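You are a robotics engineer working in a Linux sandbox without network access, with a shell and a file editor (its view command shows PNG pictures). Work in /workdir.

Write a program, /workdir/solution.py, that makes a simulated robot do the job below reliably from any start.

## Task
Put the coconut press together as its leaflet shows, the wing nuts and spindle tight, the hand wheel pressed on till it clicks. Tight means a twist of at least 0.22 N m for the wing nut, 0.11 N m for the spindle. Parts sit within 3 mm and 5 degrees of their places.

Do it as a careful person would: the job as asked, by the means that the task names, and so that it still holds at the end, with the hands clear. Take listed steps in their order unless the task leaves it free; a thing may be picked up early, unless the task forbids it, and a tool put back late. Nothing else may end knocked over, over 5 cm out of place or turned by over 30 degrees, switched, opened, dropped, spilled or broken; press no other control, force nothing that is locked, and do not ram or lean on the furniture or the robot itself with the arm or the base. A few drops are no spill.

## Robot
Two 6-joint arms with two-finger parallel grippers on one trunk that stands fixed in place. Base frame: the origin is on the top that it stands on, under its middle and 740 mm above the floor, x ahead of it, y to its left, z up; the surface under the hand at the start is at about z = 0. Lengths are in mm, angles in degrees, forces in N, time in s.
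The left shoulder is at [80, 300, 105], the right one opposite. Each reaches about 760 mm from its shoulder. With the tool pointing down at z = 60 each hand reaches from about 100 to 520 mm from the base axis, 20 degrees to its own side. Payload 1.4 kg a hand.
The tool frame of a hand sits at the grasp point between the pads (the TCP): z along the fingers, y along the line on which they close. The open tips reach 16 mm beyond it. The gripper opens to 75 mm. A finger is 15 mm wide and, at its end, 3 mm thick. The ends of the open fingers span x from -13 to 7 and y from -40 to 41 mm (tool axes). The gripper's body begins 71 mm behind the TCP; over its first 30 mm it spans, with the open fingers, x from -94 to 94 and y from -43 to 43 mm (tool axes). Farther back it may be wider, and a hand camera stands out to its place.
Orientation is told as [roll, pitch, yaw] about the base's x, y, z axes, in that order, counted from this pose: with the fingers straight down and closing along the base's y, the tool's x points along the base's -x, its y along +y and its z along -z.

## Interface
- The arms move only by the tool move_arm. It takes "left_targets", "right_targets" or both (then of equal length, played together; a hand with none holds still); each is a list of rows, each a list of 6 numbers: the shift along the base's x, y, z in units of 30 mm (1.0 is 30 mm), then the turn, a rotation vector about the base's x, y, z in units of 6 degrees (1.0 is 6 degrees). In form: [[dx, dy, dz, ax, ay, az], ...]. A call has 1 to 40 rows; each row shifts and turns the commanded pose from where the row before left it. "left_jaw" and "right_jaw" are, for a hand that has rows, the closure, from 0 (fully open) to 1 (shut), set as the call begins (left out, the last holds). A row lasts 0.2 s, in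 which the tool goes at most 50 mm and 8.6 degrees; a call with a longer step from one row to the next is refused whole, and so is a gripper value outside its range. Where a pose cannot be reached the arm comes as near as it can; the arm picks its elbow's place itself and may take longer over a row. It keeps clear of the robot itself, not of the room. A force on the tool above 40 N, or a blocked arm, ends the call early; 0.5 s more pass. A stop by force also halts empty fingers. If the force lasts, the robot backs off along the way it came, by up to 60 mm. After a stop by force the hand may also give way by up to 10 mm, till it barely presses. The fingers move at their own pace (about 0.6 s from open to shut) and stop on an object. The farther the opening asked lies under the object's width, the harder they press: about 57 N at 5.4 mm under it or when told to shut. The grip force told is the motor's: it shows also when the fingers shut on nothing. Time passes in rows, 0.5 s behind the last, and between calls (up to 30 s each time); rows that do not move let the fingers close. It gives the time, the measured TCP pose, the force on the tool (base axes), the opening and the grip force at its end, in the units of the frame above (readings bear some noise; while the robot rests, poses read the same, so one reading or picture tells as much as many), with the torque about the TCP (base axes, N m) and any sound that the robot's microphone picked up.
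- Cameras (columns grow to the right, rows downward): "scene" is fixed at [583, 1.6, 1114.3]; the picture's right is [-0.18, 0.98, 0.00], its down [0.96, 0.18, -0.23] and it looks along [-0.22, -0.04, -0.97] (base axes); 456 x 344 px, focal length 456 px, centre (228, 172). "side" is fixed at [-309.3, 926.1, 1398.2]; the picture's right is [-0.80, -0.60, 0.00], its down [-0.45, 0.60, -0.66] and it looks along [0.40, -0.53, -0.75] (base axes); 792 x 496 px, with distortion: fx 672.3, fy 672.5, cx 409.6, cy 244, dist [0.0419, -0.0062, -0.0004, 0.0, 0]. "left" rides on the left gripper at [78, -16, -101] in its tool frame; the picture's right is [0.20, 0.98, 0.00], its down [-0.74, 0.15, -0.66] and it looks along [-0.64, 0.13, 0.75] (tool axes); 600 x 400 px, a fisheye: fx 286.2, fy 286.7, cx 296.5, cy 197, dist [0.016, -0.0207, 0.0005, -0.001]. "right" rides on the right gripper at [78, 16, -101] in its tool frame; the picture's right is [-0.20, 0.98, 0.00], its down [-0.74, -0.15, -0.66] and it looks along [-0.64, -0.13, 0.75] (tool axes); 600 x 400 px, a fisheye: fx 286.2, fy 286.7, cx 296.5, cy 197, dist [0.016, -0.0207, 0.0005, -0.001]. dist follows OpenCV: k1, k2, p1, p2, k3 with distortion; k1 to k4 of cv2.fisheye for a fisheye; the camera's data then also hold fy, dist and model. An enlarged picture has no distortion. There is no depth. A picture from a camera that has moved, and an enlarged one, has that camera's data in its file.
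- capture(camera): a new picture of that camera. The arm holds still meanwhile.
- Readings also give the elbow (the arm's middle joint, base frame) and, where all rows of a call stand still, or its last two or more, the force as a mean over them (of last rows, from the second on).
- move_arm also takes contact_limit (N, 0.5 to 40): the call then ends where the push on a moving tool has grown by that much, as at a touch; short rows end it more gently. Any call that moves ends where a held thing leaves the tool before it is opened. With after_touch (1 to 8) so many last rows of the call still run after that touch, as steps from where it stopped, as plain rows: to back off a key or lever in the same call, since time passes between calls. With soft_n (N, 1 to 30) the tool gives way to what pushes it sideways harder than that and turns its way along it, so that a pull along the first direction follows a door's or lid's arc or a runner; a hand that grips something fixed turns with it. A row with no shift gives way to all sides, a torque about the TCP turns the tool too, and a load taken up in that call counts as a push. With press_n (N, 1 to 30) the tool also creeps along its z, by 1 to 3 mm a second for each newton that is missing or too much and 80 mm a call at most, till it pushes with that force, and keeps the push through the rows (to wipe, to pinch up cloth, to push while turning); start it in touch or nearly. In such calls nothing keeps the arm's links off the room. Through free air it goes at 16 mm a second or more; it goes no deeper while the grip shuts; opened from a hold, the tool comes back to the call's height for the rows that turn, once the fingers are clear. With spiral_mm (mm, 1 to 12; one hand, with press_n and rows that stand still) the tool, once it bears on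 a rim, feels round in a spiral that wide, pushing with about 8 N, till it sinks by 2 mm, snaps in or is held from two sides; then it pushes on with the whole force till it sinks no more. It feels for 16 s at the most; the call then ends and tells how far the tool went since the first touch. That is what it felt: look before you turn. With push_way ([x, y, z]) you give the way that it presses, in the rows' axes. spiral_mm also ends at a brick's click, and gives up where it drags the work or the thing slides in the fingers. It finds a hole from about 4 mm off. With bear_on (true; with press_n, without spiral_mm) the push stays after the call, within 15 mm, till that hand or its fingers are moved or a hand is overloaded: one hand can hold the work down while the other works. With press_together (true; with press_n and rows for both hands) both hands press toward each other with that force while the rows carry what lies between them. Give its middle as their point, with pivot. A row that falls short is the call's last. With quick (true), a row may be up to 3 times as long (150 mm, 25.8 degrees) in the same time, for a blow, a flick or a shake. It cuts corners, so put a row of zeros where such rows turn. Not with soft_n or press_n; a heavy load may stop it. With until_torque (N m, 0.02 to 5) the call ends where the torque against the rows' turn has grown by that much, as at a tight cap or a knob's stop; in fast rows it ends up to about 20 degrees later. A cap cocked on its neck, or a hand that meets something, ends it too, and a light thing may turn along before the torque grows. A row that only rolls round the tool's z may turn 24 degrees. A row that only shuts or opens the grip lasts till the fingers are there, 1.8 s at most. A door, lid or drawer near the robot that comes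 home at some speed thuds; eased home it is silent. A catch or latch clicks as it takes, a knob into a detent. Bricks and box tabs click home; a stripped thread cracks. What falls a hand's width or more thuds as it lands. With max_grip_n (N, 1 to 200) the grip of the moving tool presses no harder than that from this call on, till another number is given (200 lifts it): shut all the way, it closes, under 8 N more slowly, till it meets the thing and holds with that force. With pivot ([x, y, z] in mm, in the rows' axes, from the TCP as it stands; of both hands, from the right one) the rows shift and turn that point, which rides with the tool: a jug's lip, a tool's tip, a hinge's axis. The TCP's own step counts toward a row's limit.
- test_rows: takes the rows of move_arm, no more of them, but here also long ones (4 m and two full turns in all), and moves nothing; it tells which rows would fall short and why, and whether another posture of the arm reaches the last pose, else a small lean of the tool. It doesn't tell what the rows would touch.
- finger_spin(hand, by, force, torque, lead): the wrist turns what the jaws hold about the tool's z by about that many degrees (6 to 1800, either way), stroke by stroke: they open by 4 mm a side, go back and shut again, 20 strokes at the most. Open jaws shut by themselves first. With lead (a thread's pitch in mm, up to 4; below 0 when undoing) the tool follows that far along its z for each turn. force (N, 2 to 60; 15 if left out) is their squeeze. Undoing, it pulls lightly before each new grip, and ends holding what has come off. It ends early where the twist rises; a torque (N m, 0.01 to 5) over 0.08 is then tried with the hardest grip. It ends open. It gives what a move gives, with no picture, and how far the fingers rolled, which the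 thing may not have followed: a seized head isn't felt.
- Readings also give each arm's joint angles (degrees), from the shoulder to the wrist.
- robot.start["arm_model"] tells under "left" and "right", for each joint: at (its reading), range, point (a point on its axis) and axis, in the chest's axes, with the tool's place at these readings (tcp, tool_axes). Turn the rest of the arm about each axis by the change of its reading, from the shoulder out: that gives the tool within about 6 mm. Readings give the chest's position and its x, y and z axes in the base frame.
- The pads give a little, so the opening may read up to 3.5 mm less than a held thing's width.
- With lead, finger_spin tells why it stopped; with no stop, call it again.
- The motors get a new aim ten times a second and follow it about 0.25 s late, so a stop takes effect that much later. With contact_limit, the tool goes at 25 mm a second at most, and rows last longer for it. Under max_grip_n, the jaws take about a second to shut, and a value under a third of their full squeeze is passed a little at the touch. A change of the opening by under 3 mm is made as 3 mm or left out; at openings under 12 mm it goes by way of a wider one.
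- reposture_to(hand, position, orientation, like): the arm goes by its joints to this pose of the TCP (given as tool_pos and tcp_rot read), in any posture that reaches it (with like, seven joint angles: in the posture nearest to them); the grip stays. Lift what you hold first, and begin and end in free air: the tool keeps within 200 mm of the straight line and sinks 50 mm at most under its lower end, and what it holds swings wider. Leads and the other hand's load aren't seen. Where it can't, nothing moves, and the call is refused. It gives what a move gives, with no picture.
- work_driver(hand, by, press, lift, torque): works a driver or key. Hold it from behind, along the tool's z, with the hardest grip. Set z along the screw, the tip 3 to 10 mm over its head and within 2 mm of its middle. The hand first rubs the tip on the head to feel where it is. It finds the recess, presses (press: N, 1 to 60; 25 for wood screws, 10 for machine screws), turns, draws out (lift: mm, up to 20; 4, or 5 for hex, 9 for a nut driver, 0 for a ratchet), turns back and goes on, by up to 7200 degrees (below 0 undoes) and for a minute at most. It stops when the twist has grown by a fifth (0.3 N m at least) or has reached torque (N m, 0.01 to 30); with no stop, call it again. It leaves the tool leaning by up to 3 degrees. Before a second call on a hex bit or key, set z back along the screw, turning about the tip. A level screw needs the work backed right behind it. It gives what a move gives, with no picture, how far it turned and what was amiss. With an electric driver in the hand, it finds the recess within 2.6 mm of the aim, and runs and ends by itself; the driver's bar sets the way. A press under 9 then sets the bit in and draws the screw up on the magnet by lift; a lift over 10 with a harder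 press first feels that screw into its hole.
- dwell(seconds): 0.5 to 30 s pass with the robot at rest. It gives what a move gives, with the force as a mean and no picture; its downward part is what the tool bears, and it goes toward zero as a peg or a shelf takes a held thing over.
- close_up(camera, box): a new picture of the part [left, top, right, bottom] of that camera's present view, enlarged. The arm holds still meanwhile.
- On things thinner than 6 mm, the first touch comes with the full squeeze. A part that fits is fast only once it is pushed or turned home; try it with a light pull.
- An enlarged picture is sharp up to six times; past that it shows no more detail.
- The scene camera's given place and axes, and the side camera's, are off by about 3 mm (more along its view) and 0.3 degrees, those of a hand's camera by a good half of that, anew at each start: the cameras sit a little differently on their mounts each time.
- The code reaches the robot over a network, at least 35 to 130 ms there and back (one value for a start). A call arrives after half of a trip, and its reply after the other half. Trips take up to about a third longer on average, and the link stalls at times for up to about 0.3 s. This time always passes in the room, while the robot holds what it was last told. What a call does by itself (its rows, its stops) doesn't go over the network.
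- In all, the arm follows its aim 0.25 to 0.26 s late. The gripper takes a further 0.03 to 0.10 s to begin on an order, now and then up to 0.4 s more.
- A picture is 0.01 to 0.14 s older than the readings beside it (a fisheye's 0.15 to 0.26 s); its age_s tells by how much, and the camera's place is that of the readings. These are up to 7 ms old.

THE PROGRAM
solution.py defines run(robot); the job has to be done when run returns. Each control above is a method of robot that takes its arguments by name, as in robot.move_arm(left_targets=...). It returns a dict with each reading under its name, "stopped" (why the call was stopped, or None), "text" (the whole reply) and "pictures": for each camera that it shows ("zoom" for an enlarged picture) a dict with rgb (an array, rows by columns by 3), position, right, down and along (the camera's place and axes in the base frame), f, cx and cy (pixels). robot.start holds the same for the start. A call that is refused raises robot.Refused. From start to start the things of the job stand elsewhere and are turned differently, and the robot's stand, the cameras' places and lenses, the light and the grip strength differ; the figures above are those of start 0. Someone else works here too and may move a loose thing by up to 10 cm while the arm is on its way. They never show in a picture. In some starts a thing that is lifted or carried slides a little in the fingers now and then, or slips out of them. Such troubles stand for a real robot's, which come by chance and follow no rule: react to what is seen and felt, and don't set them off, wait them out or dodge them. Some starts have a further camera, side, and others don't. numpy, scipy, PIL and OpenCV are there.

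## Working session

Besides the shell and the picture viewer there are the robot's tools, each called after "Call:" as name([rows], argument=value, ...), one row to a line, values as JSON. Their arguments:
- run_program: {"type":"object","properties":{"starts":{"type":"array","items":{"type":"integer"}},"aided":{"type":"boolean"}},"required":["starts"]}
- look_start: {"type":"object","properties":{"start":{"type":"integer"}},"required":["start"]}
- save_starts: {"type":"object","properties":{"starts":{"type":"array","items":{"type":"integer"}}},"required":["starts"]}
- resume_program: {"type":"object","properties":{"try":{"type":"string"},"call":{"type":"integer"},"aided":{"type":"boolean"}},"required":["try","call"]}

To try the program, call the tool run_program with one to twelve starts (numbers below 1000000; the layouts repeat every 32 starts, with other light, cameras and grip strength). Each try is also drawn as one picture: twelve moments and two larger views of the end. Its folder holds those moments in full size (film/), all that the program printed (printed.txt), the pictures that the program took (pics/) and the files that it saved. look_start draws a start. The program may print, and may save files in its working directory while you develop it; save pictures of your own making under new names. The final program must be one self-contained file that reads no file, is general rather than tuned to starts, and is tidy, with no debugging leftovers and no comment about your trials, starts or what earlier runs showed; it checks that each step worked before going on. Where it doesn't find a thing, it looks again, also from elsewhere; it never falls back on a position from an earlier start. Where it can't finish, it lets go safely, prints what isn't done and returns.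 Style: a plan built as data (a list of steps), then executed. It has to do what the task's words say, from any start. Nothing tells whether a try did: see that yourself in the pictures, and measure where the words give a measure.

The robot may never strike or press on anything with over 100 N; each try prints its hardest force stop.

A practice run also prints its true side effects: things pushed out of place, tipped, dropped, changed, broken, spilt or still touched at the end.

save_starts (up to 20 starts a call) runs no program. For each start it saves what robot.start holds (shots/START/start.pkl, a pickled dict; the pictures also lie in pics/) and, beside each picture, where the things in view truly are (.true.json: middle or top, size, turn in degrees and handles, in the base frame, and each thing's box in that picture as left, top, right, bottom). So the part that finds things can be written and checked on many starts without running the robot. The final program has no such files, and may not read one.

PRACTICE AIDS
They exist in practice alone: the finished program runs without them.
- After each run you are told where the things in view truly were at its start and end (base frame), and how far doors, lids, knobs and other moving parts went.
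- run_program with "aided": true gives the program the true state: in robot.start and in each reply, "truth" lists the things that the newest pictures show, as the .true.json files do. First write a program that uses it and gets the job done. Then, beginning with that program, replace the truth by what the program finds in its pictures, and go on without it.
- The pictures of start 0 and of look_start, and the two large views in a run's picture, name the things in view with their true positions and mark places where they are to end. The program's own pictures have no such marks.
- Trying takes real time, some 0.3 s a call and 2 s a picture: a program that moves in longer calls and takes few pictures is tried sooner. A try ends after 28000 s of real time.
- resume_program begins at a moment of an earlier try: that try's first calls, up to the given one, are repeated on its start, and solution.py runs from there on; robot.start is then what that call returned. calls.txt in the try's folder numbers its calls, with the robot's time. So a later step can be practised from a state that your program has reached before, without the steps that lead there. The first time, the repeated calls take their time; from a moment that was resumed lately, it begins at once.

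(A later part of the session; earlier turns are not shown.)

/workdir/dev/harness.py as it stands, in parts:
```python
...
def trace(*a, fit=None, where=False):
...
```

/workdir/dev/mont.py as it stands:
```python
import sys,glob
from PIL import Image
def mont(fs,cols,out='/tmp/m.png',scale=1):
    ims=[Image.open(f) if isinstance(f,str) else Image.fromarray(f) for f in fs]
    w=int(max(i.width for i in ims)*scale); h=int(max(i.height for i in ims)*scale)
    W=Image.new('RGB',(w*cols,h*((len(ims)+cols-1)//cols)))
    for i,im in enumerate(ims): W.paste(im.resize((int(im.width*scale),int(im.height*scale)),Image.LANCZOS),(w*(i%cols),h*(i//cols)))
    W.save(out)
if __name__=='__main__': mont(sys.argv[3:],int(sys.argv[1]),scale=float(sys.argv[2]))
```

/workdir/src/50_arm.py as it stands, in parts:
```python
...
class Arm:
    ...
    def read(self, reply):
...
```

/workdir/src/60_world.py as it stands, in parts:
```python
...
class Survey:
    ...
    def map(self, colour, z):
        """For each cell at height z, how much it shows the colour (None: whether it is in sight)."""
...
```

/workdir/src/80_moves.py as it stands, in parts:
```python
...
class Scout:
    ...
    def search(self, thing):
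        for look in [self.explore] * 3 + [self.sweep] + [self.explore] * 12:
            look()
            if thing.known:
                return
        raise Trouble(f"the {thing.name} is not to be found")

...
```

Call:
run_program(starts=[32,33,34,35,36,37,38,39,40,41,42,43], aided=true)

```text
start 32: the program ran to its end; ended at 81 s after 71 calls; force stops 0; side effects: none; picture: runs/028_start32/film.png
truly, at the start (base frame, mm): press stand middle [360.0, -46.0, 91.0], turned -88.0 degrees; drip pan middle [319.0, 173.0, 10.0], turned -87.0 degrees; sieve disc middle [278.0, 321.0, 11.0], turned 144.0 degrees; pulp bag middle [545.0, 313.0, 33.0], turned -112.0 degrees; press cylinder middle [477.0, 151.0, 44.0], turned -4.0 degrees; piston middle [401.0, -257.0, 23.0], turned -3.0 degrees; crossbar middle [514.0, -261.0, 11.0], turned -85.0 degrees; enamel beaker middle [322.0, -446.0, 19.0], turned 90.0 degrees; wing nut middle [418.0, -414.0, 12.0], turned -105.0 degrees; wing nut middle [588.0, -306.0, 12.0], turned -75.0 degrees; spindle middle [185.0, -444.0, 12.0], turned -134.0 degrees; hand wheel middle [173.0, -358.0, 13.0], turned -73.0 degrees; spindle block middle [310.0, -360.0, 14.0], turned 90.0 degrees; cross divider middle [340.0, 466.0, 35.0], turned 0.0 degrees; locking peg middle [510.0, 475.0, 46.0], turned 90.0 degrees; end wall middle [340.0, 508.0, 35.0], turned 0.0 degrees
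truly, at the end (base frame, mm): press stand middle [360.0, -46.0, 91.0], turned -88.0 degrees; drip pan middle [319.0, 173.0, 10.0], turned -87.0 degrees; sieve disc middle [278.0, 321.0, 11.0], turned 144.0 degrees; pulp bag middle [545.0, 313.0, 33.0], turned -112.0 degrees; press cylinder middle [477.0, 151.0, 44.0], turned -4.0 degrees; piston middle [401.0, -257.0, 23.0], turned -3.0 degrees; crossbar middle [514.0, -261.0, 11.0], turned -85.0 degrees; enamel beaker middle [322.0, -446.0, 19.0], turned 90.0 degrees; wing nut middle [418.0, -414.0, 12.0], turned -105.0 degrees; wing nut middle [588.0, -306.0, 12.0], turned -75.0 degrees; spindle middle [185.0, -444.0, 12.0], turned -134.0 degrees; hand wheel middle [173.0, -358.0, 13.0], turned -73.0 degrees; cross divider middle [340.0, 550.0, 35.0], turned 0.0 degrees; end wall middle [340.0, 508.0, 35.0], turned 0.0 degrees; cross divider middle [340.0, 466.0, 35.0], turned 0.0 degrees; spindle block middle [310.0, -360.0, 14.0], turned 90.0 degrees
truly, parts that move: floor fan vanes turns from 0 (shut) to 180 (open) degrees: 0 at the start, 0 to 0 on the way, 0 at the end
{'capture': (11, 9), 'close_up': (45, 32), 'move_arm': (15, 37)} real 91 cpu 12 sim 80.9

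start 33: the program ran to its end; ended at 64 s after 55 calls; force stops 0; side effects: none; picture: runs/028_start33/film.png
truly, at the start (base frame, mm): press stand middle [359.0, -235.0, 91.0], turned 1.0 degrees; drip pan middle [176.0, 46.0, 10.0], turned -80.0 degrees; sieve disc middle [378.0, 128.0, 11.0], turned 137.0 degrees; pulp bag middle [531.0, 163.0, 33.0], turned -134.0 degrees; press cylinder middle [353.0, -39.0, 44.0], turned -82.0 degrees; piston middle [368.0, -446.0, 23.0], turned 14.0 degrees; crossbar middle [575.0, -543.0, 11.0], turned -58.0 degrees; enamel beaker middle [64.0, -440.0, 19.0], turned -15.0 degrees; wing nut middle [141.0, -329.0, 12.0], turned -13.0 degrees; wing nut middle [294.0, -581.0, 12.0], turned 90.0 degrees; spindle middle [426.0, -588.0, 12.0], turned -89.0 degrees; hand wheel middle [177.0, -591.0, 13.0], turned 21.0 degrees; locking peg middle [460.0, 325.0, 46.0], turned 90.0 degrees; locking peg middle [460.0, 375.0, 46.0], turned 90.0 degrees; cross divider middle [290.0, 316.0, 35.0], turned 0.0 degrees; end wall middle [290.0, 358.0, 35.0], turned 0.0 degrees
truly, at the end (base frame, mm): press stand middle [359.0, -235.0, 91.0], turned 1.0 degrees; drip pan middle [176.0, 46.0, 10.0], turned -80.0 degrees; sieve disc middle [378.0, 128.0, 11.0], turned 137.0 degrees; pulp bag middle [531.0, 163.0, 33.0], turned -134.0 degrees; press cylinder middle [353.0, -39.0, 44.0], turned -82.0 degrees; piston middle [368.0, -446.0, 23.0], turned 14.0 degrees; crossbar middle [575.0, -543.0, 11.0], turned -58.0 degrees; enamel beaker middle [64.0, -440.0, 19.0], turned -15.0 degrees; wing nut middle [141.0, -329.0, 12.0], turned -13.0 degrees; wing nut middle [294.0, -581.0, 12.0], turned 90.0 degrees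; spindle middle [426.0, -588.0, 12.0], turned -89.0 degrees; hand wheel middle [177.0, -591.0, 13.0], turned 21.0 degrees; end wall middle [290.0, 484.0, 35.0], turned 0.0 degrees; cross divider middle [290.0, 442.0, 35.0], turned 0.0 degrees; press leaflet middle [594.0, -175.0, 133.0], turned -90.0 degrees; cross divider middle [290.0, 400.0, 35.0], turned 0.0 degrees
truly, parts that move: floor fan vanes turns from 0 (shut) to 180 (open) degrees: 0 at the start, 0 to 0 on the way, 0 at the end
{'capture': (9, 8), 'close_up': (34, 24), 'move_arm': (12, 32)} real 76 cpu 8 sim 63.8

start 34: the program ran to its end; ended at 60 s after 57 calls; force stops 0; side effects: none; picture: runs/028_start34/film.png
truly, at the start (base frame, mm): press stand middle [321.0, -2.0, 91.0], turned -97.0 degrees; drip pan middle [283.0, 217.0, 10.0], turned -85.0 degrees; sieve disc middle [210.0, 365.0, 11.0], turned 25.0 degrees; pulp bag middle [501.0, 335.0, 33.0], turned -75.0 degrees; press cylinder middle [445.0, 220.0, 44.0], turned -90.0 degrees; piston middle [267.0, -194.0, 23.0], turned -82.0 degrees; crossbar middle [518.0, -241.0, 11.0], turned -6.0 degrees; enamel beaker middle [510.0, -344.0, 19.0], turned 170.0 degrees; wing nut middle [383.0, -174.0, 12.0], turned 116.0 degrees; wing nut middle [171.0, -209.0, 12.0], turned -57.0 degrees; spindle middle [302.0, -449.0, 12.0], turned 163.0 degrees; hand wheel middle [427.0, -328.0, 13.0], turned -38.0 degrees; spindle block middle [260.0, -310.0, 14.0], turned 90.0 degrees; locking peg middle [460.0, 525.0, 46.0], turned 90.0 degrees; cross divider middle [290.0, 516.0, 35.0], turned 0.0 degrees; locking peg middle [460.0, 575.0, 46.0], turned 90.0 degrees
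truly, at the end (base frame, mm): press stand middle [321.0, -2.0, 91.0], turned -97.0 degrees; drip pan middle [283.0, 217.0, 10.0], turned -85.0 degrees; sieve disc middle [210.0, 365.0, 11.0], turned 25.0 degrees; pulp bag middle [501.0, 335.0, 33.0], turned -75.0 degrees; press cylinder middle [412.0, 163.0, 44.0], turned -90.0 degrees; piston middle [267.0, -194.0, 23.0], turned -82.0 degrees; crossbar middle [518.0, -241.0, 11.0], turned -6.0 degrees; enamel beaker middle [510.0, -344.0, 19.0], turned 170.0 degrees; wing nut middle [383.0, -174.0, 12.0], turned 116.0 degrees; wing nut middle [171.0, -209.0, 12.0], turned -57.0 degrees; spindle middle [302.0, -449.0, 12.0], turned 163.0 degrees; hand wheel middle [427.0, -328.0, 13.0], turned -38.0 degrees; cross divider middle [290.0, 516.0, 35.0], turned 0.0 degrees; end wall middle [290.0, 558.0, 35.0], turned 0.0 degrees; cross divider middle [290.0, 600.0, 35.0], turned 0.0 degrees; locking peg middle [460.0, 525.0, 46.0], turned 90.0 degrees
{'capture': (9, 9), 'close_up': (36, 25), 'move_arm': (12, 30)} real 77 cpu 9 sim 59.7

start 35: the program ran to its end; ended at 87 s after 84 calls; force stops 0; side effects: none; picture: runs/028_start35/film.png
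truly, at the start (base frame, mm): press stand middle [387.0, -66.0, 91.0], turned -85.0 degrees; drip pan middle [166.0, 69.0, 10.0], turned 163.0 degrees; sieve disc middle [222.0, 350.0, 11.0], turned -30.0 degrees; pulp bag middle [395.0, 337.0, 33.0], turned -54.0 degrees; press cylinder middle [357.0, 173.0, 44.0], turned -65.0 degrees; piston middle [300.0, -255.0, 23.0], turned -90.0 degrees; crossbar middle [597.0, -394.0, 11.0], turned 96.0 degrees; enamel beaker middle [202.0, -433.0, 19.0], turned -97.0 degrees; wing nut middle [214.0, -297.0, 12.0], turned -11.0 degrees; wing nut middle [202.0, -142.0, 12.0], turned 10.0 degrees; spindle middle [475.0, -356.0, 12.0], turned -162.0 degrees; hand wheel middle [429.0, -239.0, 13.0], turned 113.0 degrees; spindle block middle [310.0, -360.0, 14.0], turned 90.0 degrees; cross divider middle [340.0, 466.0, 35.0], turned 0.0 degrees; locking peg middle [510.0, 475.0, 46.0], turned 90.0 degrees; end wall middle [340.0, 508.0, 35.0], turned 0.0 degrees
truly, at the end (base frame, mm): press stand middle [387.0, -66.0, 91.0], turned -85.0 degrees; drip pan middle [166.0, 69.0, 10.0], turned 163.0 degrees; sieve disc middle [222.0, 350.0, 11.0], turned -30.0 degrees; pulp bag middle [395.0, 337.0, 33.0], turned -54.0 degrees; press cylinder middle [357.0, 173.0, 44.0], turned -65.0 degrees; piston middle [300.0, -255.0, 23.0], turned -90.0 degrees; crossbar middle [597.0, -394.0, 11.0], turned 96.0 degrees; enamel beaker middle [202.0, -433.0, 19.0], turned -97.0 degrees; wing nut middle [214.0, -297.0, 12.0], turned -11.0 degrees; wing nut middle [202.0, -142.0, 12.0], turned 10.0 degrees; spindle middle [475.0, -356.0, 12.0], turned -162.0 degrees; hand wheel middle [429.0, -239.0, 13.0], turned 113.0 degrees;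 cross divider middle [340.0, 550.0, 35.0], turned 0.0 degrees; end wall middle [340.0, 508.0, 35.0], turned 0.0 degrees; cross divider middle [340.0, 466.0, 35.0], turned 0.0 degrees; cross divider middle [340.0, 592.0, 35.0], turned 0.0 degrees
{'capture': (13, 11), 'close_up': (54, 38), 'move_arm': (17, 42)} real 109 cpu 14 sim 87.2

start 36: the program ran to its end; ended at 65 s after 59 calls; force stops 0; side effects: none; picture: runs/028_start36/film.png
truly, at the start (base frame, mm): press stand middle [341.0, -133.0, 91.0], turned -93.0 degrees; drip pan middle [178.0, 89.0, 10.0], turned -87.0 degrees; sieve disc middle [237.0, 240.0, 11.0], turned 87.0 degrees; pulp bag middle [532.0, 278.0, 33.0], turned 36.0 degrees; press cylinder middle [359.0, 111.0, 44.0], turned -115.0 degrees; piston middle [359.0, -433.0, 23.0], turned -175.0 degrees; crossbar middle [593.0, -439.0, 11.0], turned -92.0 degrees; enamel beaker middle [410.0, -331.0, 19.0], turned 180.0 degrees; wing nut middle [297.0, -530.0, 12.0], turned -95.0 degrees; wing nut middle [378.0, -518.0, 12.0], turned -8.0 degrees; spindle middle [254.0, -302.0, 12.0], turned -116.0 degrees; hand wheel middle [85.0, -472.0, 13.0], turned -68.0 degrees; locking peg middle [460.0, 425.0, 46.0], turned 90.0 degrees; spindle block middle [260.0, -410.0, 14.0], turned 90.0 degrees; cross divider middle [290.0, 416.0, 35.0], turned 0.0 degrees; locking peg middle [460.0, 475.0, 46.0], turned 90.0 degrees
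truly, at the end (base frame, mm): press stand middle [341.0, -133.0, 91.0], turned -93.0 degrees; drip pan middle [178.0, 89.0, 10.0], turned -87.0 degrees; sieve disc middle [237.0, 240.0, 11.0], turned 87.0 degrees; pulp bag middle [532.0, 278.0, 33.0], turned 36.0 degrees; press cylinder middle [359.0, 111.0, 44.0], turned -115.0 degrees; piston middle [359.0, -433.0, 23.0], turned -175.0 degrees; crossbar middle [593.0, -439.0, 11.0], turned -92.0 degrees; enamel beaker middle [410.0, -331.0, 19.0], turned 180.0 degrees; wing nut middle [297.0, -530.0, 12.0], turned -95.0 degrees; wing nut middle [378.0, -518.0, 12.0], turned -8.0 degrees; spindle middle [254.0, -302.0, 12.0], turned -116.0 degrees; cross divider middle [290.0, 542.0, 35.0], turned 0.0 degrees; cross divider middle [290.0, 500.0, 35.0], turned 0.0 degrees; end wall middle [290.0, 584.0, 35.0], turned 0.0 degrees; end wall middle [290.0, 458.0, 35.0], turned 0.0 degrees; cross divider middle [290.0, 416.0, 35.0], turned 0.0 degrees
truly, parts that move: floor fan vanes turns from 0 (shut) to 180 (open) degrees: 0 at the start, 0 to 0 on the way, 0 at the end
{'capture': (9, 10), 'close_up': (38, 27), 'move_arm': (12, 32)} real 82 cpu 9 sim 65.0

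start 37: the program ran to its end; ended at 66 s after 56 calls; force stops 0; side effects: none; picture: runs/028_start37/film.png
truly, at the start (base frame, mm): press stand middle [332.0, 38.0, 91.0], turned 96.0 degrees; drip pan middle [301.0, 251.0, 10.0], turned -89.0 degrees; sieve disc middle [227.0, 443.0, 11.0], turned 172.0 degrees; pulp bag middle [405.0, 445.0, 33.0], turned 171.0 degrees; press cylinder middle [490.0, 291.0, 44.0], turned -86.0 degrees; piston middle [208.0, -171.0, 23.0], turned 95.0 degrees; crossbar middle [496.0, -201.0, 11.0], turned -90.0 degrees; enamel beaker middle [350.0, -137.0, 19.0], turned 5.0 degrees; wing nut middle [387.0, -275.0, 12.0], turned 87.0 degrees; wing nut middle [469.0, -349.0, 12.0], turned 116.0 degrees; spindle middle [599.0, -207.0, 12.0], turned 1.0 degrees; hand wheel middle [323.0, -364.0, 13.0], turned -175.0 degrees; spindle block middle [310.0, -260.0, 14.0], turned 90.0 degrees; cross divider middle [340.0, 566.0, 35.0], turned 0.0 degrees; locking peg middle [510.0, 575.0, 46.0], turned 90.0 degrees; press leaflet middle [644.0, 75.0, 133.0], turned -90.0 degrees
truly, at the end (base frame, mm): press stand middle [332.0, 38.0, 91.0], turned 96.0 degrees; drip pan middle [301.0, 251.0, 10.0], turned -89.0 degrees; sieve disc middle [227.0, 443.0, 11.0], turned 172.0 degrees; pulp bag middle [405.0, 445.0, 33.0], turned 171.0 degrees; press cylinder middle [490.0, 291.0, 44.0], turned -86.0 degrees; piston middle [208.0, -171.0, 23.0], turned 95.0 degrees; crossbar middle [496.0, -201.0, 11.0], turned -90.0 degrees; enamel beaker middle [350.0, -137.0, 19.0], turned 5.0 degrees; wing nut middle [387.0, -275.0, 12.0], turned 87.0 degrees; wing nut middle [469.0, -349.0, 12.0], turned 116.0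 degrees; spindle middle [599.0, -207.0, 12.0], turned 1.0 degrees; hand wheel middle [323.0, -364.0, 13.0], turned -175.0 degrees; cross divider middle [340.0, 566.0, 35.0], turned 0.0 degrees; end wall middle [340.0, 608.0, 35.0], turned 0.0 degrees; spindle block middle [310.0, -260.0, 14.0], turned 90.0 degrees; cross divider middle [340.0, 650.0, 35.0], turned 0.0 degrees
{'capture': (9, 9), 'close_up': (35, 26), 'move_arm': (12, 31)} real 79 cpu 9 sim 66.0

start 38: the program ran to its end; ended at 60 s after 53 calls; force stops 0; side effects: none; picture: runs/028_start38/film.png
truly, at the start (base frame, mm): press stand middle [319.0, 37.0, 91.0], turned -100.0 degrees; drip pan middle [269.0, 265.0, 10.0], turned -90.0 degrees; sieve disc middle [256.0, 436.0, 11.0], turned 130.0 degrees; pulp bag middle [389.0, 412.0, 33.0], turned 118.0 degrees; press cylinder middle [424.0, 270.0, 44.0], turned -101.0 degrees; piston middle [243.0, -168.0, 23.0], turned -88.0 degrees; crossbar middle [480.0, -230.0, 11.0], turned -90.0 degrees; enamel beaker middle [381.0, -157.0, 19.0], turned -136.0 degrees; wing nut middle [152.0, -148.0, 12.0], turned -178.0 degrees; wing nut middle [413.0, -294.0, 12.0], turned 0.0 degrees; spindle middle [344.0, -340.0, 12.0], turned -49.0 degrees; hand wheel middle [191.0, -376.0, 13.0], turned -113.0 degrees; spindle block middle [260.0, -260.0, 14.0], turned 90.0 degrees; press leaflet middle [594.0, 75.0, 133.0], turned -90.0 degrees; locking peg middle [460.0, 575.0, 46.0], turned 90.0 degrees; cross divider middle [290.0, 566.0, 35.0], turned 0.0 degrees
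truly, at the end (base frame, mm): press stand middle [319.0, 37.0, 91.0], turned -100.0 degrees; drip pan middle [269.0, 265.0, 10.0], turned -90.0 degrees; sieve disc middle [256.0, 436.0, 11.0], turned 130.0 degrees; pulp bag middle [389.0, 412.0, 33.0], turned 118.0 degrees; press cylinder middle [424.0, 270.0, 44.0], turned -101.0 degrees; piston middle [243.0, -168.0, 23.0], turned -88.0 degrees; crossbar middle [480.0, -230.0, 11.0], turned -90.0 degrees; enamel beaker middle [381.0, -157.0, 19.0], turned -136.0 degrees; wing nut middle [152.0, -148.0, 12.0], turned -178.0 degrees; wing nut middle [413.0, -294.0, 12.0], turned 0.0 degrees; spindle middle [344.0, -340.0, 12.0], turned -49.0 degrees; hand wheel middle [191.0, -376.0, 13.0], turned -113.0 degrees; cross divider middle [290.0, 566.0, 35.0], turned 0.0 degrees; end wall middle [290.0, 608.0, 35.0], turned 0.0 degrees; cross divider middle [290.0, 650.0, 35.0], turned 0.0 degrees; locking peg middle [460.0, 575.0, 46.0], turned 90.0 degrees
{'capture': (9, 10), 'close_up': (32, 22), 'move_arm': (12, 30)} real 71 cpu 7 sim 60.4

start 39: the program ran to its end; ended at 60 s after 58 calls; force stops 0; side effects: none; picture: runs/028_start39/film.png
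truly, at the start (base frame, mm): press stand middle [356.0, -253.0, 91.0], turned 101.0 degrees; drip pan middle [322.0, -31.0, 10.0], turned -91.0 degrees; sieve disc middle [309.0, 145.0, 11.0], turned 175.0 degrees; pulp bag middle [423.0, 166.0, 33.0], turned 175.0 degrees; press cylinder middle [474.0, -22.0, 44.0], turned -85.0 degrees; piston middle [113.0, -465.0, 23.0], turned 44.0 degrees; crossbar middle [576.0, -578.0, 11.0], turned -127.0 degrees; enamel beaker middle [349.0, -462.0, 19.0], turned -130.0 degrees; wing nut middle [448.0, -457.0, 12.0], turned -160.0 degrees; wing nut middle [214.0, -598.0, 12.0], turned -112.0 degrees; spindle middle [150.0, -579.0, 12.0], turned -2.0 degrees; hand wheel middle [445.0, -614.0, 13.0], turned 117.0 degrees; end wall middle [340.0, 308.0, 35.0], turned 0.0 degrees; cross divider middle [340.0, 266.0, 35.0], turned 0.0 degrees; cross divider middle [340.0, 350.0, 35.0], turned 0.0 degrees; locking peg middle [510.0, 275.0, 46.0], turned 90.0 degrees
truly, at the end (base frame, mm): press stand middle [356.0, -253.0, 91.0], turned 101.0 degrees; drip pan middle [322.0, -31.0, 10.0], turned -91.0 degrees; sieve disc middle [309.0, 145.0, 11.0], turned 175.0 degrees; pulp bag middle [423.0, 166.0, 33.0], turned 175.0 degrees; press cylinder middle [474.0, -22.0, 44.0], turned -85.0 degrees; piston middle [113.0, -465.0, 23.0], turned 44.0 degrees; crossbar middle [576.0, -578.0, 11.0], turned -127.0 degrees; enamel beaker middle [349.0, -462.0, 19.0], turned -130.0 degrees; wing nut middle [448.0, -457.0, 12.0], turned -160.0 degrees; wing nut middle [214.0, -598.0, 12.0], turned -112.0 degrees; spindle middle [150.0, -579.0, 12.0], turned -2.0 degrees; hand wheel middle [445.0, -614.0, 13.0], turned 117.0 degrees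; end wall middle [340.0, 434.0, 35.0], turned 0.0 degrees; press leaflet middle [644.0, -225.0, 133.0], turned -90.0 degrees; cross divider middle [340.0, 392.0, 35.0], turned 0.0 degrees; cross divider middle [340.0, 350.0, 35.0], turned 0.0 degrees
truly, parts that move: floor fan vanes turns from 0 (shut) to 180 (open) degrees: 0 at the start, 0 to 0 on the way, 0 at the end
{'capture': (9, 9), 'close_up': (37, 24), 'move_arm': (12, 31)} real 74 cpu 7 sim 60.4

start 40: the program ran to its end; ended at 62 s after 56 calls; force stops 0; side effects: none; picture: runs/028_start40/film.png
truly, at the start (base frame, mm): press stand middle [412.0, -47.0, 91.0], turned -85.0 degrees; drip pan middle [269.0, 198.0, 10.0], turned -84.0 degrees; sieve disc middle [282.0, 362.0, 11.0], turned 81.0 degrees; pulp bag middle [479.0, 291.0, 33.0], turned -77.0 degrees; press cylinder middle [463.0, 156.0, 44.0], turned -92.0 degrees; piston middle [205.0, -181.0, 23.0], turned -79.0 degrees; crossbar middle [528.0, -368.0, 11.0], turned 169.0 degrees; enamel beaker middle [535.0, -470.0, 19.0], turned -179.0 degrees; wing nut middle [166.0, -323.0, 12.0], turned -11.0 degrees; wing nut middle [401.0, -231.0, 12.0], turned 111.0 degrees; spindle middle [480.0, -280.0, 12.0], turned -103.0 degrees; hand wheel middle [398.0, -470.0, 13.0], turned 47.0 degrees; spindle block middle [310.0, -360.0, 14.0], turned 90.0 degrees; cross divider middle [340.0, 466.0, 35.0], turned 0.0 degrees; locking peg middle [510.0, 475.0, 46.0], turned 90.0 degrees; end wall middle [340.0, 508.0, 35.0], turned 0.0 degrees
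truly, at the end (base frame, mm): press stand middle [412.0, -47.0, 91.0], turned -85.0 degrees; drip pan middle [269.0, 198.0, 10.0], turned -84.0 degrees; sieve disc middle [282.0, 362.0, 11.0], turned 81.0 degrees; pulp bag middle [479.0, 291.0, 33.0], turned -77.0 degrees; press cylinder middle [463.0, 156.0, 44.0], turned -92.0 degrees; piston middle [205.0, -181.0, 23.0], turned -79.0 degrees; crossbar middle [528.0, -368.0, 11.0], turned 169.0 degrees; enamel beaker middle [535.0, -470.0, 19.0], turned -179.0 degrees; wing nut middle [166.0, -323.0, 12.0], turned -11.0 degrees; wing nut middle [401.0, -231.0, 12.0], turned 111.0 degrees; spindle middle [480.0, -280.0, 12.0], turned -103.0 degrees; hand wheel middle [398.0, -470.0, 13.0], turned 47.0 degrees; cross divider middle [340.0, 550.0, 35.0], turned 0.0 degrees; end wall middle [340.0, 508.0, 35.0], turned 0.0 degrees; cross divider middle [340.0, 466.0, 35.0], turned 0.0 degrees; cross divider middle [340.0, 592.0, 35.0], turned 0.0 degrees
{'capture': (9, 8), 'close_up': (35, 25), 'move_arm': (12, 31)} real 72 cpu 7 sim 61.5

start 41: the program ran to its end; ended at 63 s after 60 calls; force stops 0; side effects: none; picture: runs/028_start41/film.png
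truly, at the start (base frame, mm): press stand middle [338.0, -273.0, 91.0], turned -93.0 degrees; drip pan middle [277.0, -62.0, 10.0], turned -83.0 degrees; sieve disc middle [156.0, 97.0, 11.0], turned 36.0 degrees; pulp bag middle [504.0, 122.0, 33.0], turned -92.0 degrees; press cylinder middle [363.0, 93.0, 44.0], turned -89.0 degrees; piston middle [409.0, -506.0, 23.0], turned 89.0 degrees; crossbar middle [516.0, -517.0, 11.0], turned -90.0 degrees; enamel beaker middle [242.0, -465.0, 19.0], turned -35.0 degrees; wing nut middle [651.0, -466.0, 12.0], turned 28.0 degrees; wing nut middle [395.0, -594.0, 12.0], turned -35.0 degrees; spindle middle [145.0, -531.0, 12.0], turned -180.0 degrees; hand wheel middle [313.0, -682.0, 13.0], turned -162.0 degrees; end wall middle [340.0, 308.0, 35.0], turned 0.0 degrees; cross divider middle [340.0, 266.0, 35.0], turned 0.0 degrees; cross divider middle [340.0, 350.0, 35.0], turned 0.0 degrees; locking peg middle [510.0, 275.0, 46.0], turned 90.0 degrees
truly, at the end (base frame, mm): press stand middle [338.0, -273.0, 91.0], turned -93.0 degrees; drip pan middle [277.0, -62.0, 10.0], turned -83.0 degrees; sieve disc middle [156.0, 97.0, 11.0], turned 36.0 degrees; pulp bag middle [504.0, 122.0, 33.0], turned -92.0 degrees; press cylinder middle [363.0, 93.0, 44.0], turned -89.0 degrees; piston middle [409.0, -506.0, 23.0], turned 89.0 degrees; crossbar middle [516.0, -517.0, 11.0], turned -90.0 degrees; enamel beaker middle [242.0, -465.0, 19.0], turned -35.0 degrees; wing nut middle [651.0, -466.0, 12.0], turned 28.0 degrees; wing nut middle [395.0, -594.0, 12.0], turned -35.0 degrees; spindle middle [145.0, -531.0, 12.0], turned -180.0 degrees; hand wheel middle [313.0, -682.0, 13.0], turned -162.0 degrees; end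 wall middle [340.0, 434.0, 35.0], turned 0.0 degrees; cross divider middle [340.0, 392.0, 35.0], turned 0.0 degrees; press leaflet middle [618.0, -178.0, 133.0], turned -94.0 degrees; grooved board middle [375.0, 655.0, 23.0], turned -90.0 degrees
{'capture': (9, 9), 'close_up': (38, 29), 'move_arm': (13, 32)} real 84 cpu 9 sim 63.5

start 42: the program ran to its end; ended at 65 s after 57 calls; force stops 0; side effects: none; picture: runs/028_start42/film.png
truly, at the start (base frame, mm): press stand middle [333.0, -149.0, 91.0], turned -11.0 degrees; drip pan middle [319.0, 65.0, 10.0], turned -90.0 degrees; sieve disc middle [152.0, 191.0, 11.0], turned -53.0 degrees; pulp bag middle [504.0, 271.0, 33.0], turned -173.0 degrees; press cylinder middle [465.0, 123.0, 44.0], turned -91.0 degrees; piston middle [263.0, -351.0, 23.0], turned -109.0 degrees; crossbar middle [580.0, -455.0, 11.0], turned -52.0 degrees; enamel beaker middle [419.0, -439.0, 19.0], turned 5.0 degrees; wing nut middle [578.0, -577.0, 12.0], turned 179.0 degrees; wing nut middle [424.0, -311.0, 12.0], turned 163.0 degrees; spindle middle [190.0, -546.0, 12.0], turned 178.0 degrees; hand wheel middle [397.0, -525.0, 13.0], turned -124.0 degrees; cross divider middle [340.0, 366.0, 35.0], turned 0.0 degrees; locking peg middle [510.0, 375.0, 46.0], turned 90.0 degrees; end wall middle [340.0, 408.0, 35.0], turned 0.0 degrees; cross divider middle [340.0, 450.0, 35.0], turned 0.0 degrees
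truly, at the end (base frame, mm): press stand middle [333.0, -149.0, 91.0], turned -11.0 degrees; drip pan middle [319.0, 65.0, 10.0], turned -90.0 degrees; sieve disc middle [152.0, 191.0, 11.0], turned -53.0 degrees; pulp bag middle [504.0, 271.0, 33.0], turned -173.0 degrees; press cylinder middle [465.0, 123.0, 44.0], turned -91.0 degrees; piston middle [263.0, -351.0, 23.0], turned -109.0 degrees; crossbar middle [580.0, -455.0, 11.0], turned -52.0 degrees; enamel beaker middle [419.0, -439.0, 19.0], turned 5.0 degrees; wing nut middle [578.0, -577.0, 12.0], turned 179.0 degrees; wing nut middle [424.0, -311.0, 12.0], turned 163.0 degrees; spindle middle [190.0, -546.0, 12.0], turned 178.0 degrees; hand wheel middle [397.0, -525.0, 13.0], turned -124.0 degrees; end wall middle [340.0, 534.0, 35.0], turned 0.0 degrees; cross divider middle [340.0, 492.0, 35.0], turned 0.0 degrees; cross divider middle [340.0, 450.0, 35.0], turned 0.0 degrees; end wall middle [340.0, 408.0, 35.0], turned 0.0 degrees
{'capture': (9, 9), 'close_up': (36, 26), 'move_arm': (12, 32)} real 78 cpu 8 sim 64.5

start 43: the simulator could not run this start; take another
```

```bash
cd /workdir && cat > dev/cmp.py <<'E'
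import sys,glob,re
for d in sorted(glob.glob('/workdir/runs/%s_*'%sys.argv[1])):
    try: L=open(d+'/trace.txt').read().split('\n')
    except Exception: continue
    out=[]
    for l in L:
        if 'CHECKPOINT' in l: break
        if ' cmp ' in l:
            m=re.search(r'cmp (.*?) \[(.*?)\] err \[(.*?)\]',l)
            if m:
                e=[float(v) for v in m.group(3).split()]
                if max(map(abs,e[:2]))>(6 if m.group(1)!='leaflet' else 12): out.append('%s err %s'%(m.group(1),m.group(3)))
            elif 'UNKNOWN' in l: out.append(l.split('cmp ')[1])
        if 'explore' in l or 'TROUBLE' in l: out.append(l)
    print(d.split('/')[-1],out)
E
python3 dev/cmp.py 028; grep -e cylinder runs/028_start34/trace.txt; grep -e leaflet runs/028_start41/trace.txt;  grep -e calibrated runs/028_start41/trace.txt runs/028_start34/trace.txt
```

```text
028_start32 ['spindle err -50.52 98.20 -0.17']
028_start33 []
028_start34 ['cylinder err 32.49 57.02 -0.39', 'spindle err 21.95 856.11 -0.17']
028_start35 ['pan err 7.56 -10.88 0.04']
028_start36 ['wheel err 178.70 9.45 -0.50', 'second nut err -147.75 799.74 -0.15']
028_start37 []
028_start38 []
028_start39 []
028_start40 []
028_start41 []
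028_start42 []
16 14 examine scene cylinder 0.56 0.86 368 [444.00 218.42 0.00] ov0012
17 14 examine scene cylinder 0.36 0.15 406 [485.74 -339.25 0.00] ov0013
38 14 look side cylinder 0.79 421 [0.79 0.96 -0.30 -0.03 -0.03 -0.14] 21.52 ov0033
45 28 around left cylinder 0.36 129 [0.03 0.10 -0.09 -0.00 -0.01 -0.01] ov0042
47 31 around left cylinder 0.32 140 [0.10 0.32 0.02 0.03 -0.04 -0.11] ov0047
52 48 cmp cylinder [444.49 220.02 43.61] err [32.49 57.02 -0.39] yaw 0.00 -90.00 lean 0.01 0 at 52
5 0 examine scene leaflet 0.80 1.00 237 [625.14 -176.00 -5.00] ov0004
6 0 examine scene leaflet 0.49 0.55 272 [630.86 -48.00 -4.00] ov0005
34 15 look side leaflet 1.00 415 [-0.11 -1.34 -0.55 0.22 -0.00 0.12] 11.44 ov0029
55 51 cmp leaflet [617.19 -175.00 131.79] err [-0.81 3.00 -1.21] yaw -4.08 -94.00 lean 0.08 0 at 50
runs/028_start41/trace.txt:47 30 calibrated left [0.15 0.30 0.01 1.36 -2.71 -1.96]
runs/028_start41/trace.txt:49 33 calibrated left [0.02 0.04 0.16 1.36 -2.45 -2.10]
runs/028_start41/trace.txt:53 49 calibrated right [1.00 -0.11 0.66 0.76 -0.87 -3.65]
runs/028_start41/trace.txt:55 51 calibrated right [0.13 -0.44 0.94 1.16 -0.53 -4.41]
runs/028_start34/trace.txt:45 28 calibrated left [-0.18 0.06 -0.13 0.09 -0.49 -0.10]
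runs/028_start34/trace.txt:47 31 calibrated left [0.24 0.11 0.14 0.47 -0.33 0.59]
runs/028_start34/trace.txt:50 44 calibrated right [-0.05 -0.70 0.37 -0.51 0.43 0.62]
runs/028_start34/trace.txt:52 48 calibrated right [-0.11 -0.35 0.15 -0.55 0.36 0.53]
```

```bash
cd /workdir && grep -e spindle runs/028_start32/trace.txt; grep -e spindle runs/028_start34/trace.txt; grep -e ' pan' runs/028_start35/trace.txt; grep -e wheel -e nut -e block runs/028_start36/trace.txt; cat dev/ov.sh
```

```text
27 15 examine scene spindle 0.35 0.66 74 [130.33 -347.26 -165.00] ov0023
28 15 examine scene spindle 0.32 0.58 52 [98.33 -359.16 -157.50] ov0024
29 15 examine scene spindle 0.28 0.55 61 [612.74 -235.91 -97.50] ov0025
46 15 look side spindle 0.36 103 [-9.96 -5.67 6.31 0.01 -4.58 -4.63] 947.35 ov0041
56 34 look side spindle 0.38 125 [-16.10 -10.00 10.05 0.00 -9.21 -9.43] 3995.31 ov0047
66 68 cmp spindle [134.48 -345.80 11.83] err [-50.52 98.20 -0.17] yaw -164.49 -134.00 lean 81.70 82 at 66
24 14 examine scene spindle 0.22 0.21 142 [259.07 153.58 -45.00] ov0020
25 14 examine scene spindle 0.22 0.30 98 [295.07 139.91 -97.50] ov0021
26 14 examine scene spindle 0.22 0.25 142 [242.42 196.93 127.50] ov0022
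28 14 examine side spindle 0.36 0.61 47 [335.91 443.16 -90.00] ov0023
29 14 examine side spindle 0.35 0.52 120 [501.67 388.84 37.50] ov0024
30 14 examine side spindle 0.32 0.66 47 [325.58 417.49 -82.50] ov0025
45 28 around left spindle 0.00 74 [0.00 0.00 0.00 -0.00 0.00 -0.00] ov0045
52 48 cmp spindle [323.95 407.11 11.83] err [21.95 856.11 -0.17] yaw -90.46 163.00 lean 81.70 82 at 52
11 14 examine scene pan 0.37 0.19 740 [384.00 366.86 -164.30] ov0007
12 14 examine scene pan 0.33 0.18 700 [379.43 362.86 179.83] ov0008
13 14 examine scene pan 0.29 0.14 708 [414.86 332.00 -6.97] ov0009
47 29 examine scene pan 0.29 0.14 655 [-33.71 192.00 -7.84] ov0037
48 29 examine scene pan 0.26 0.11 565 [-33.71 597.71 -81.44] ov0038
49 29 examine scene pan 0.25 0.14 635 [-33.71 534.29 -172.84] ov0039
52 29 examine side pan 0.20 0.07 804 [764.00 277.14 -42.56] ov0041
61 42 examine scene pan 0.29 0.11 689 [-33.71 526.29 -172.84] ov0045
62 42 examine scene pan 0.26 0.10 642 [-34.29 420.57 -172.84] ov0046
63 42 examine scene pan 0.25 0.13 493 [-33.71 605.14 -178.94] ov0047
65 42 examine side pan 0.32 0.80 391 [156.57 56.00 108.84] ov0048
66 42 examine side pan 0.22 0.82 390 [155.43 57.71 166.06] ov0049
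72 55 around left pan 0.72 367 [0.05 -1.21 -3.46 0.06 0.44 0.46] ov0053
77 72 around right pan 0.70 209 [-0.11 0.26 0.68 0.03 0.03 0.10] ov0062
79 75 cmp pan [173.56 58.12 10.04] err [7.56 -10.88 0.04] yaw 104.17 163.00 lean 0.02 0 at 79
21 14 examine scene wheel 0.30 0.72 28 [268.54 -464.80 30.00] ov0017
22 14 examine scene wheel 0.22 0.16 75 [391.20 -498.94 37.50] ov0018
26 14 examine side block 0.32 0.96 225 [257.21 -402.51 0.00] ov0021
27 14 examine side block 0.22 0.80 227 [246.51 -373.30 0.00] ov0022
28 14 examine side block 0.21 0.97 225 [257.39 -404.36 0.00] ov0023
29 14 examine side first nut 0.33 0.95 139 [377.71 -520.00 172.50] ov0024
30 14 examine side first nut 0.28 0.52 190 [234.86 280.00 0.00] ov0025
31 14 examine side first nut 0.22 0.38 192 [207.43 269.71 45.00] ov0026
32 14 examine side second nut 0.28 0.51 189 [234.86 280.00 0.00] ov0027
33 14 examine side second nut 0.22 0.47 192 [207.43 268.00 45.00] ov0028
34 14 examine side second nut 0.21 0.44 167 [250.29 274.86 150.00] ov0029
44 14 look side wheel 0.15 73 [-1.60 -5.28 6.08 0.05 -0.38 -0.36] 103.40 ov0038
47 32 around left second nut 0.17 47 [-0.03 -0.22 0.33 0.06 0.01 -0.00] ov0046
49 35 around left second nut 0.22 68 [0.07 -0.06 0.07 0.00 0.00 0.01] ov0049
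54 52 cmp block [256.05 -409.64 13.99] err [-3.95 0.36 -0.01] yaw 0.00 90.00 lean 0.00 0 at 54
54 52 cmp wheel [263.70 -462.55 12.50] err [178.70 9.45 -0.50] yaw 33.62 -68.00 lean 0.00 0 at 54
54 52 cmp first nut [374.46 -517.66 11.85] err [-3.54 0.34 -0.15] yaw 172.11 -8.00 lean 0.00 0 at 54
54 52 cmp second nut [230.25 281.74 11.85] err [-147.75 799.74 -0.15] yaw 1.33 -8.00 lean 0.00 0 at 54
#!/bin/bash
# ov.sh run cols scale n1 n2 ...
d=$1; c=$2; s=$3; shift 3; rm -f /tmp/m.png; python3 /workdir/dev/mont.py $c $s $(for n in "$@"; do printf "/workdir/runs/$d/ov%04d.jpg " $n; done)
```

```bash
cd /workdir && cat dev/mont.py; ls runs/028_start32/pics | head -80 | tr '\n' ' '; python3 dev/mont.py 3 1.3 $(ls runs/028_start32/pics/*scene.png | sed -n 3p) $(ls runs/028_start34/pics/*scene.png | sed -n 3p) $(ls runs/028_start35/pics/*scene.png | sed -n 3p) $(ls runs/028_start36/pics/*scene.png | sed -n 3p) runs/028_start32/ov0023.jpg runs/028_start35/ov0049.jpg
```

```text
import sys,glob
from PIL import Image
def mont(fs,cols,out='/tmp/m.png',scale=1):
    ims=[Image.open(f) if isinstance(f,str) else Image.fromarray(f) for f in fs]
    w=int(max(i.width for i in ims)*scale); h=int(max(i.height for i in ims)*scale)
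    W=Image.new('RGB',(w*cols,h*((len(ims)+cols-1)//cols)))
    for i,im in enumerate(ims): W.paste(im.resize((int(im.width*scale),int(im.height*scale)),Image.LANCZOS),(w*(i%cols),h*(i//cols)))
    W.save(out)
if __name__=='__main__': mont(sys.argv[3:],int(sys.argv[1]),scale=float(sys.argv[2]))
000_left.json 000_left.png 000_right.json 000_right.png 000_scene.json 000_scene.png 000_side.json 000_side.png 001_left.json 001_left.png 002_right.json 002_right.png 003_scene.json 003_scene.png 004_zoom.json 004_zoom.png 005_zoom.json 005_zoom.png 006_zoom.json 006_zoom.png 007_zoom.json 007_zoom.png 012_scene.json 012_scene.png 013_zoom.json 013_zoom.png 014_zoom.json 014_zoom.png 015_zoom.json 015_zoom.png 016_zoom.json 016_zoom.png 017_zoom.json 017_zoom.png 018_zoom.json 018_zoom.png 019_zoom.json 019_zoom.png 020_zoom.json 020_zoom.png 021_zoom.json 021_zoom.png 022_zoom.json 022_zoom.png 023_zoom.json 023_zoom.png 024_zoom.json 024_zoom.png 025_zoom.json 025_zoom.png 026_zoom.json 026_zoom.png 027_zoom.json 027_zoom.png 028_zoom.json 028_zoom.png 030_zoom.json 030_zoom.png 031_zoom.json 031_zoom.png 032_zoom.json 032_zoom.png 033_side.json 033_side.png 034_zoom.json 034_zoom.png 035_zoom.json 035_zoom.png 036_zoom.json 036_zoom.png 037_zoom.json 037_zoom.png 038_zoom.json 038_zoom.png 039_zoom.json 039_zoom.png 040_zoom.json 040_zoom.png 041_zoom.json 041_zoom.png 
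```

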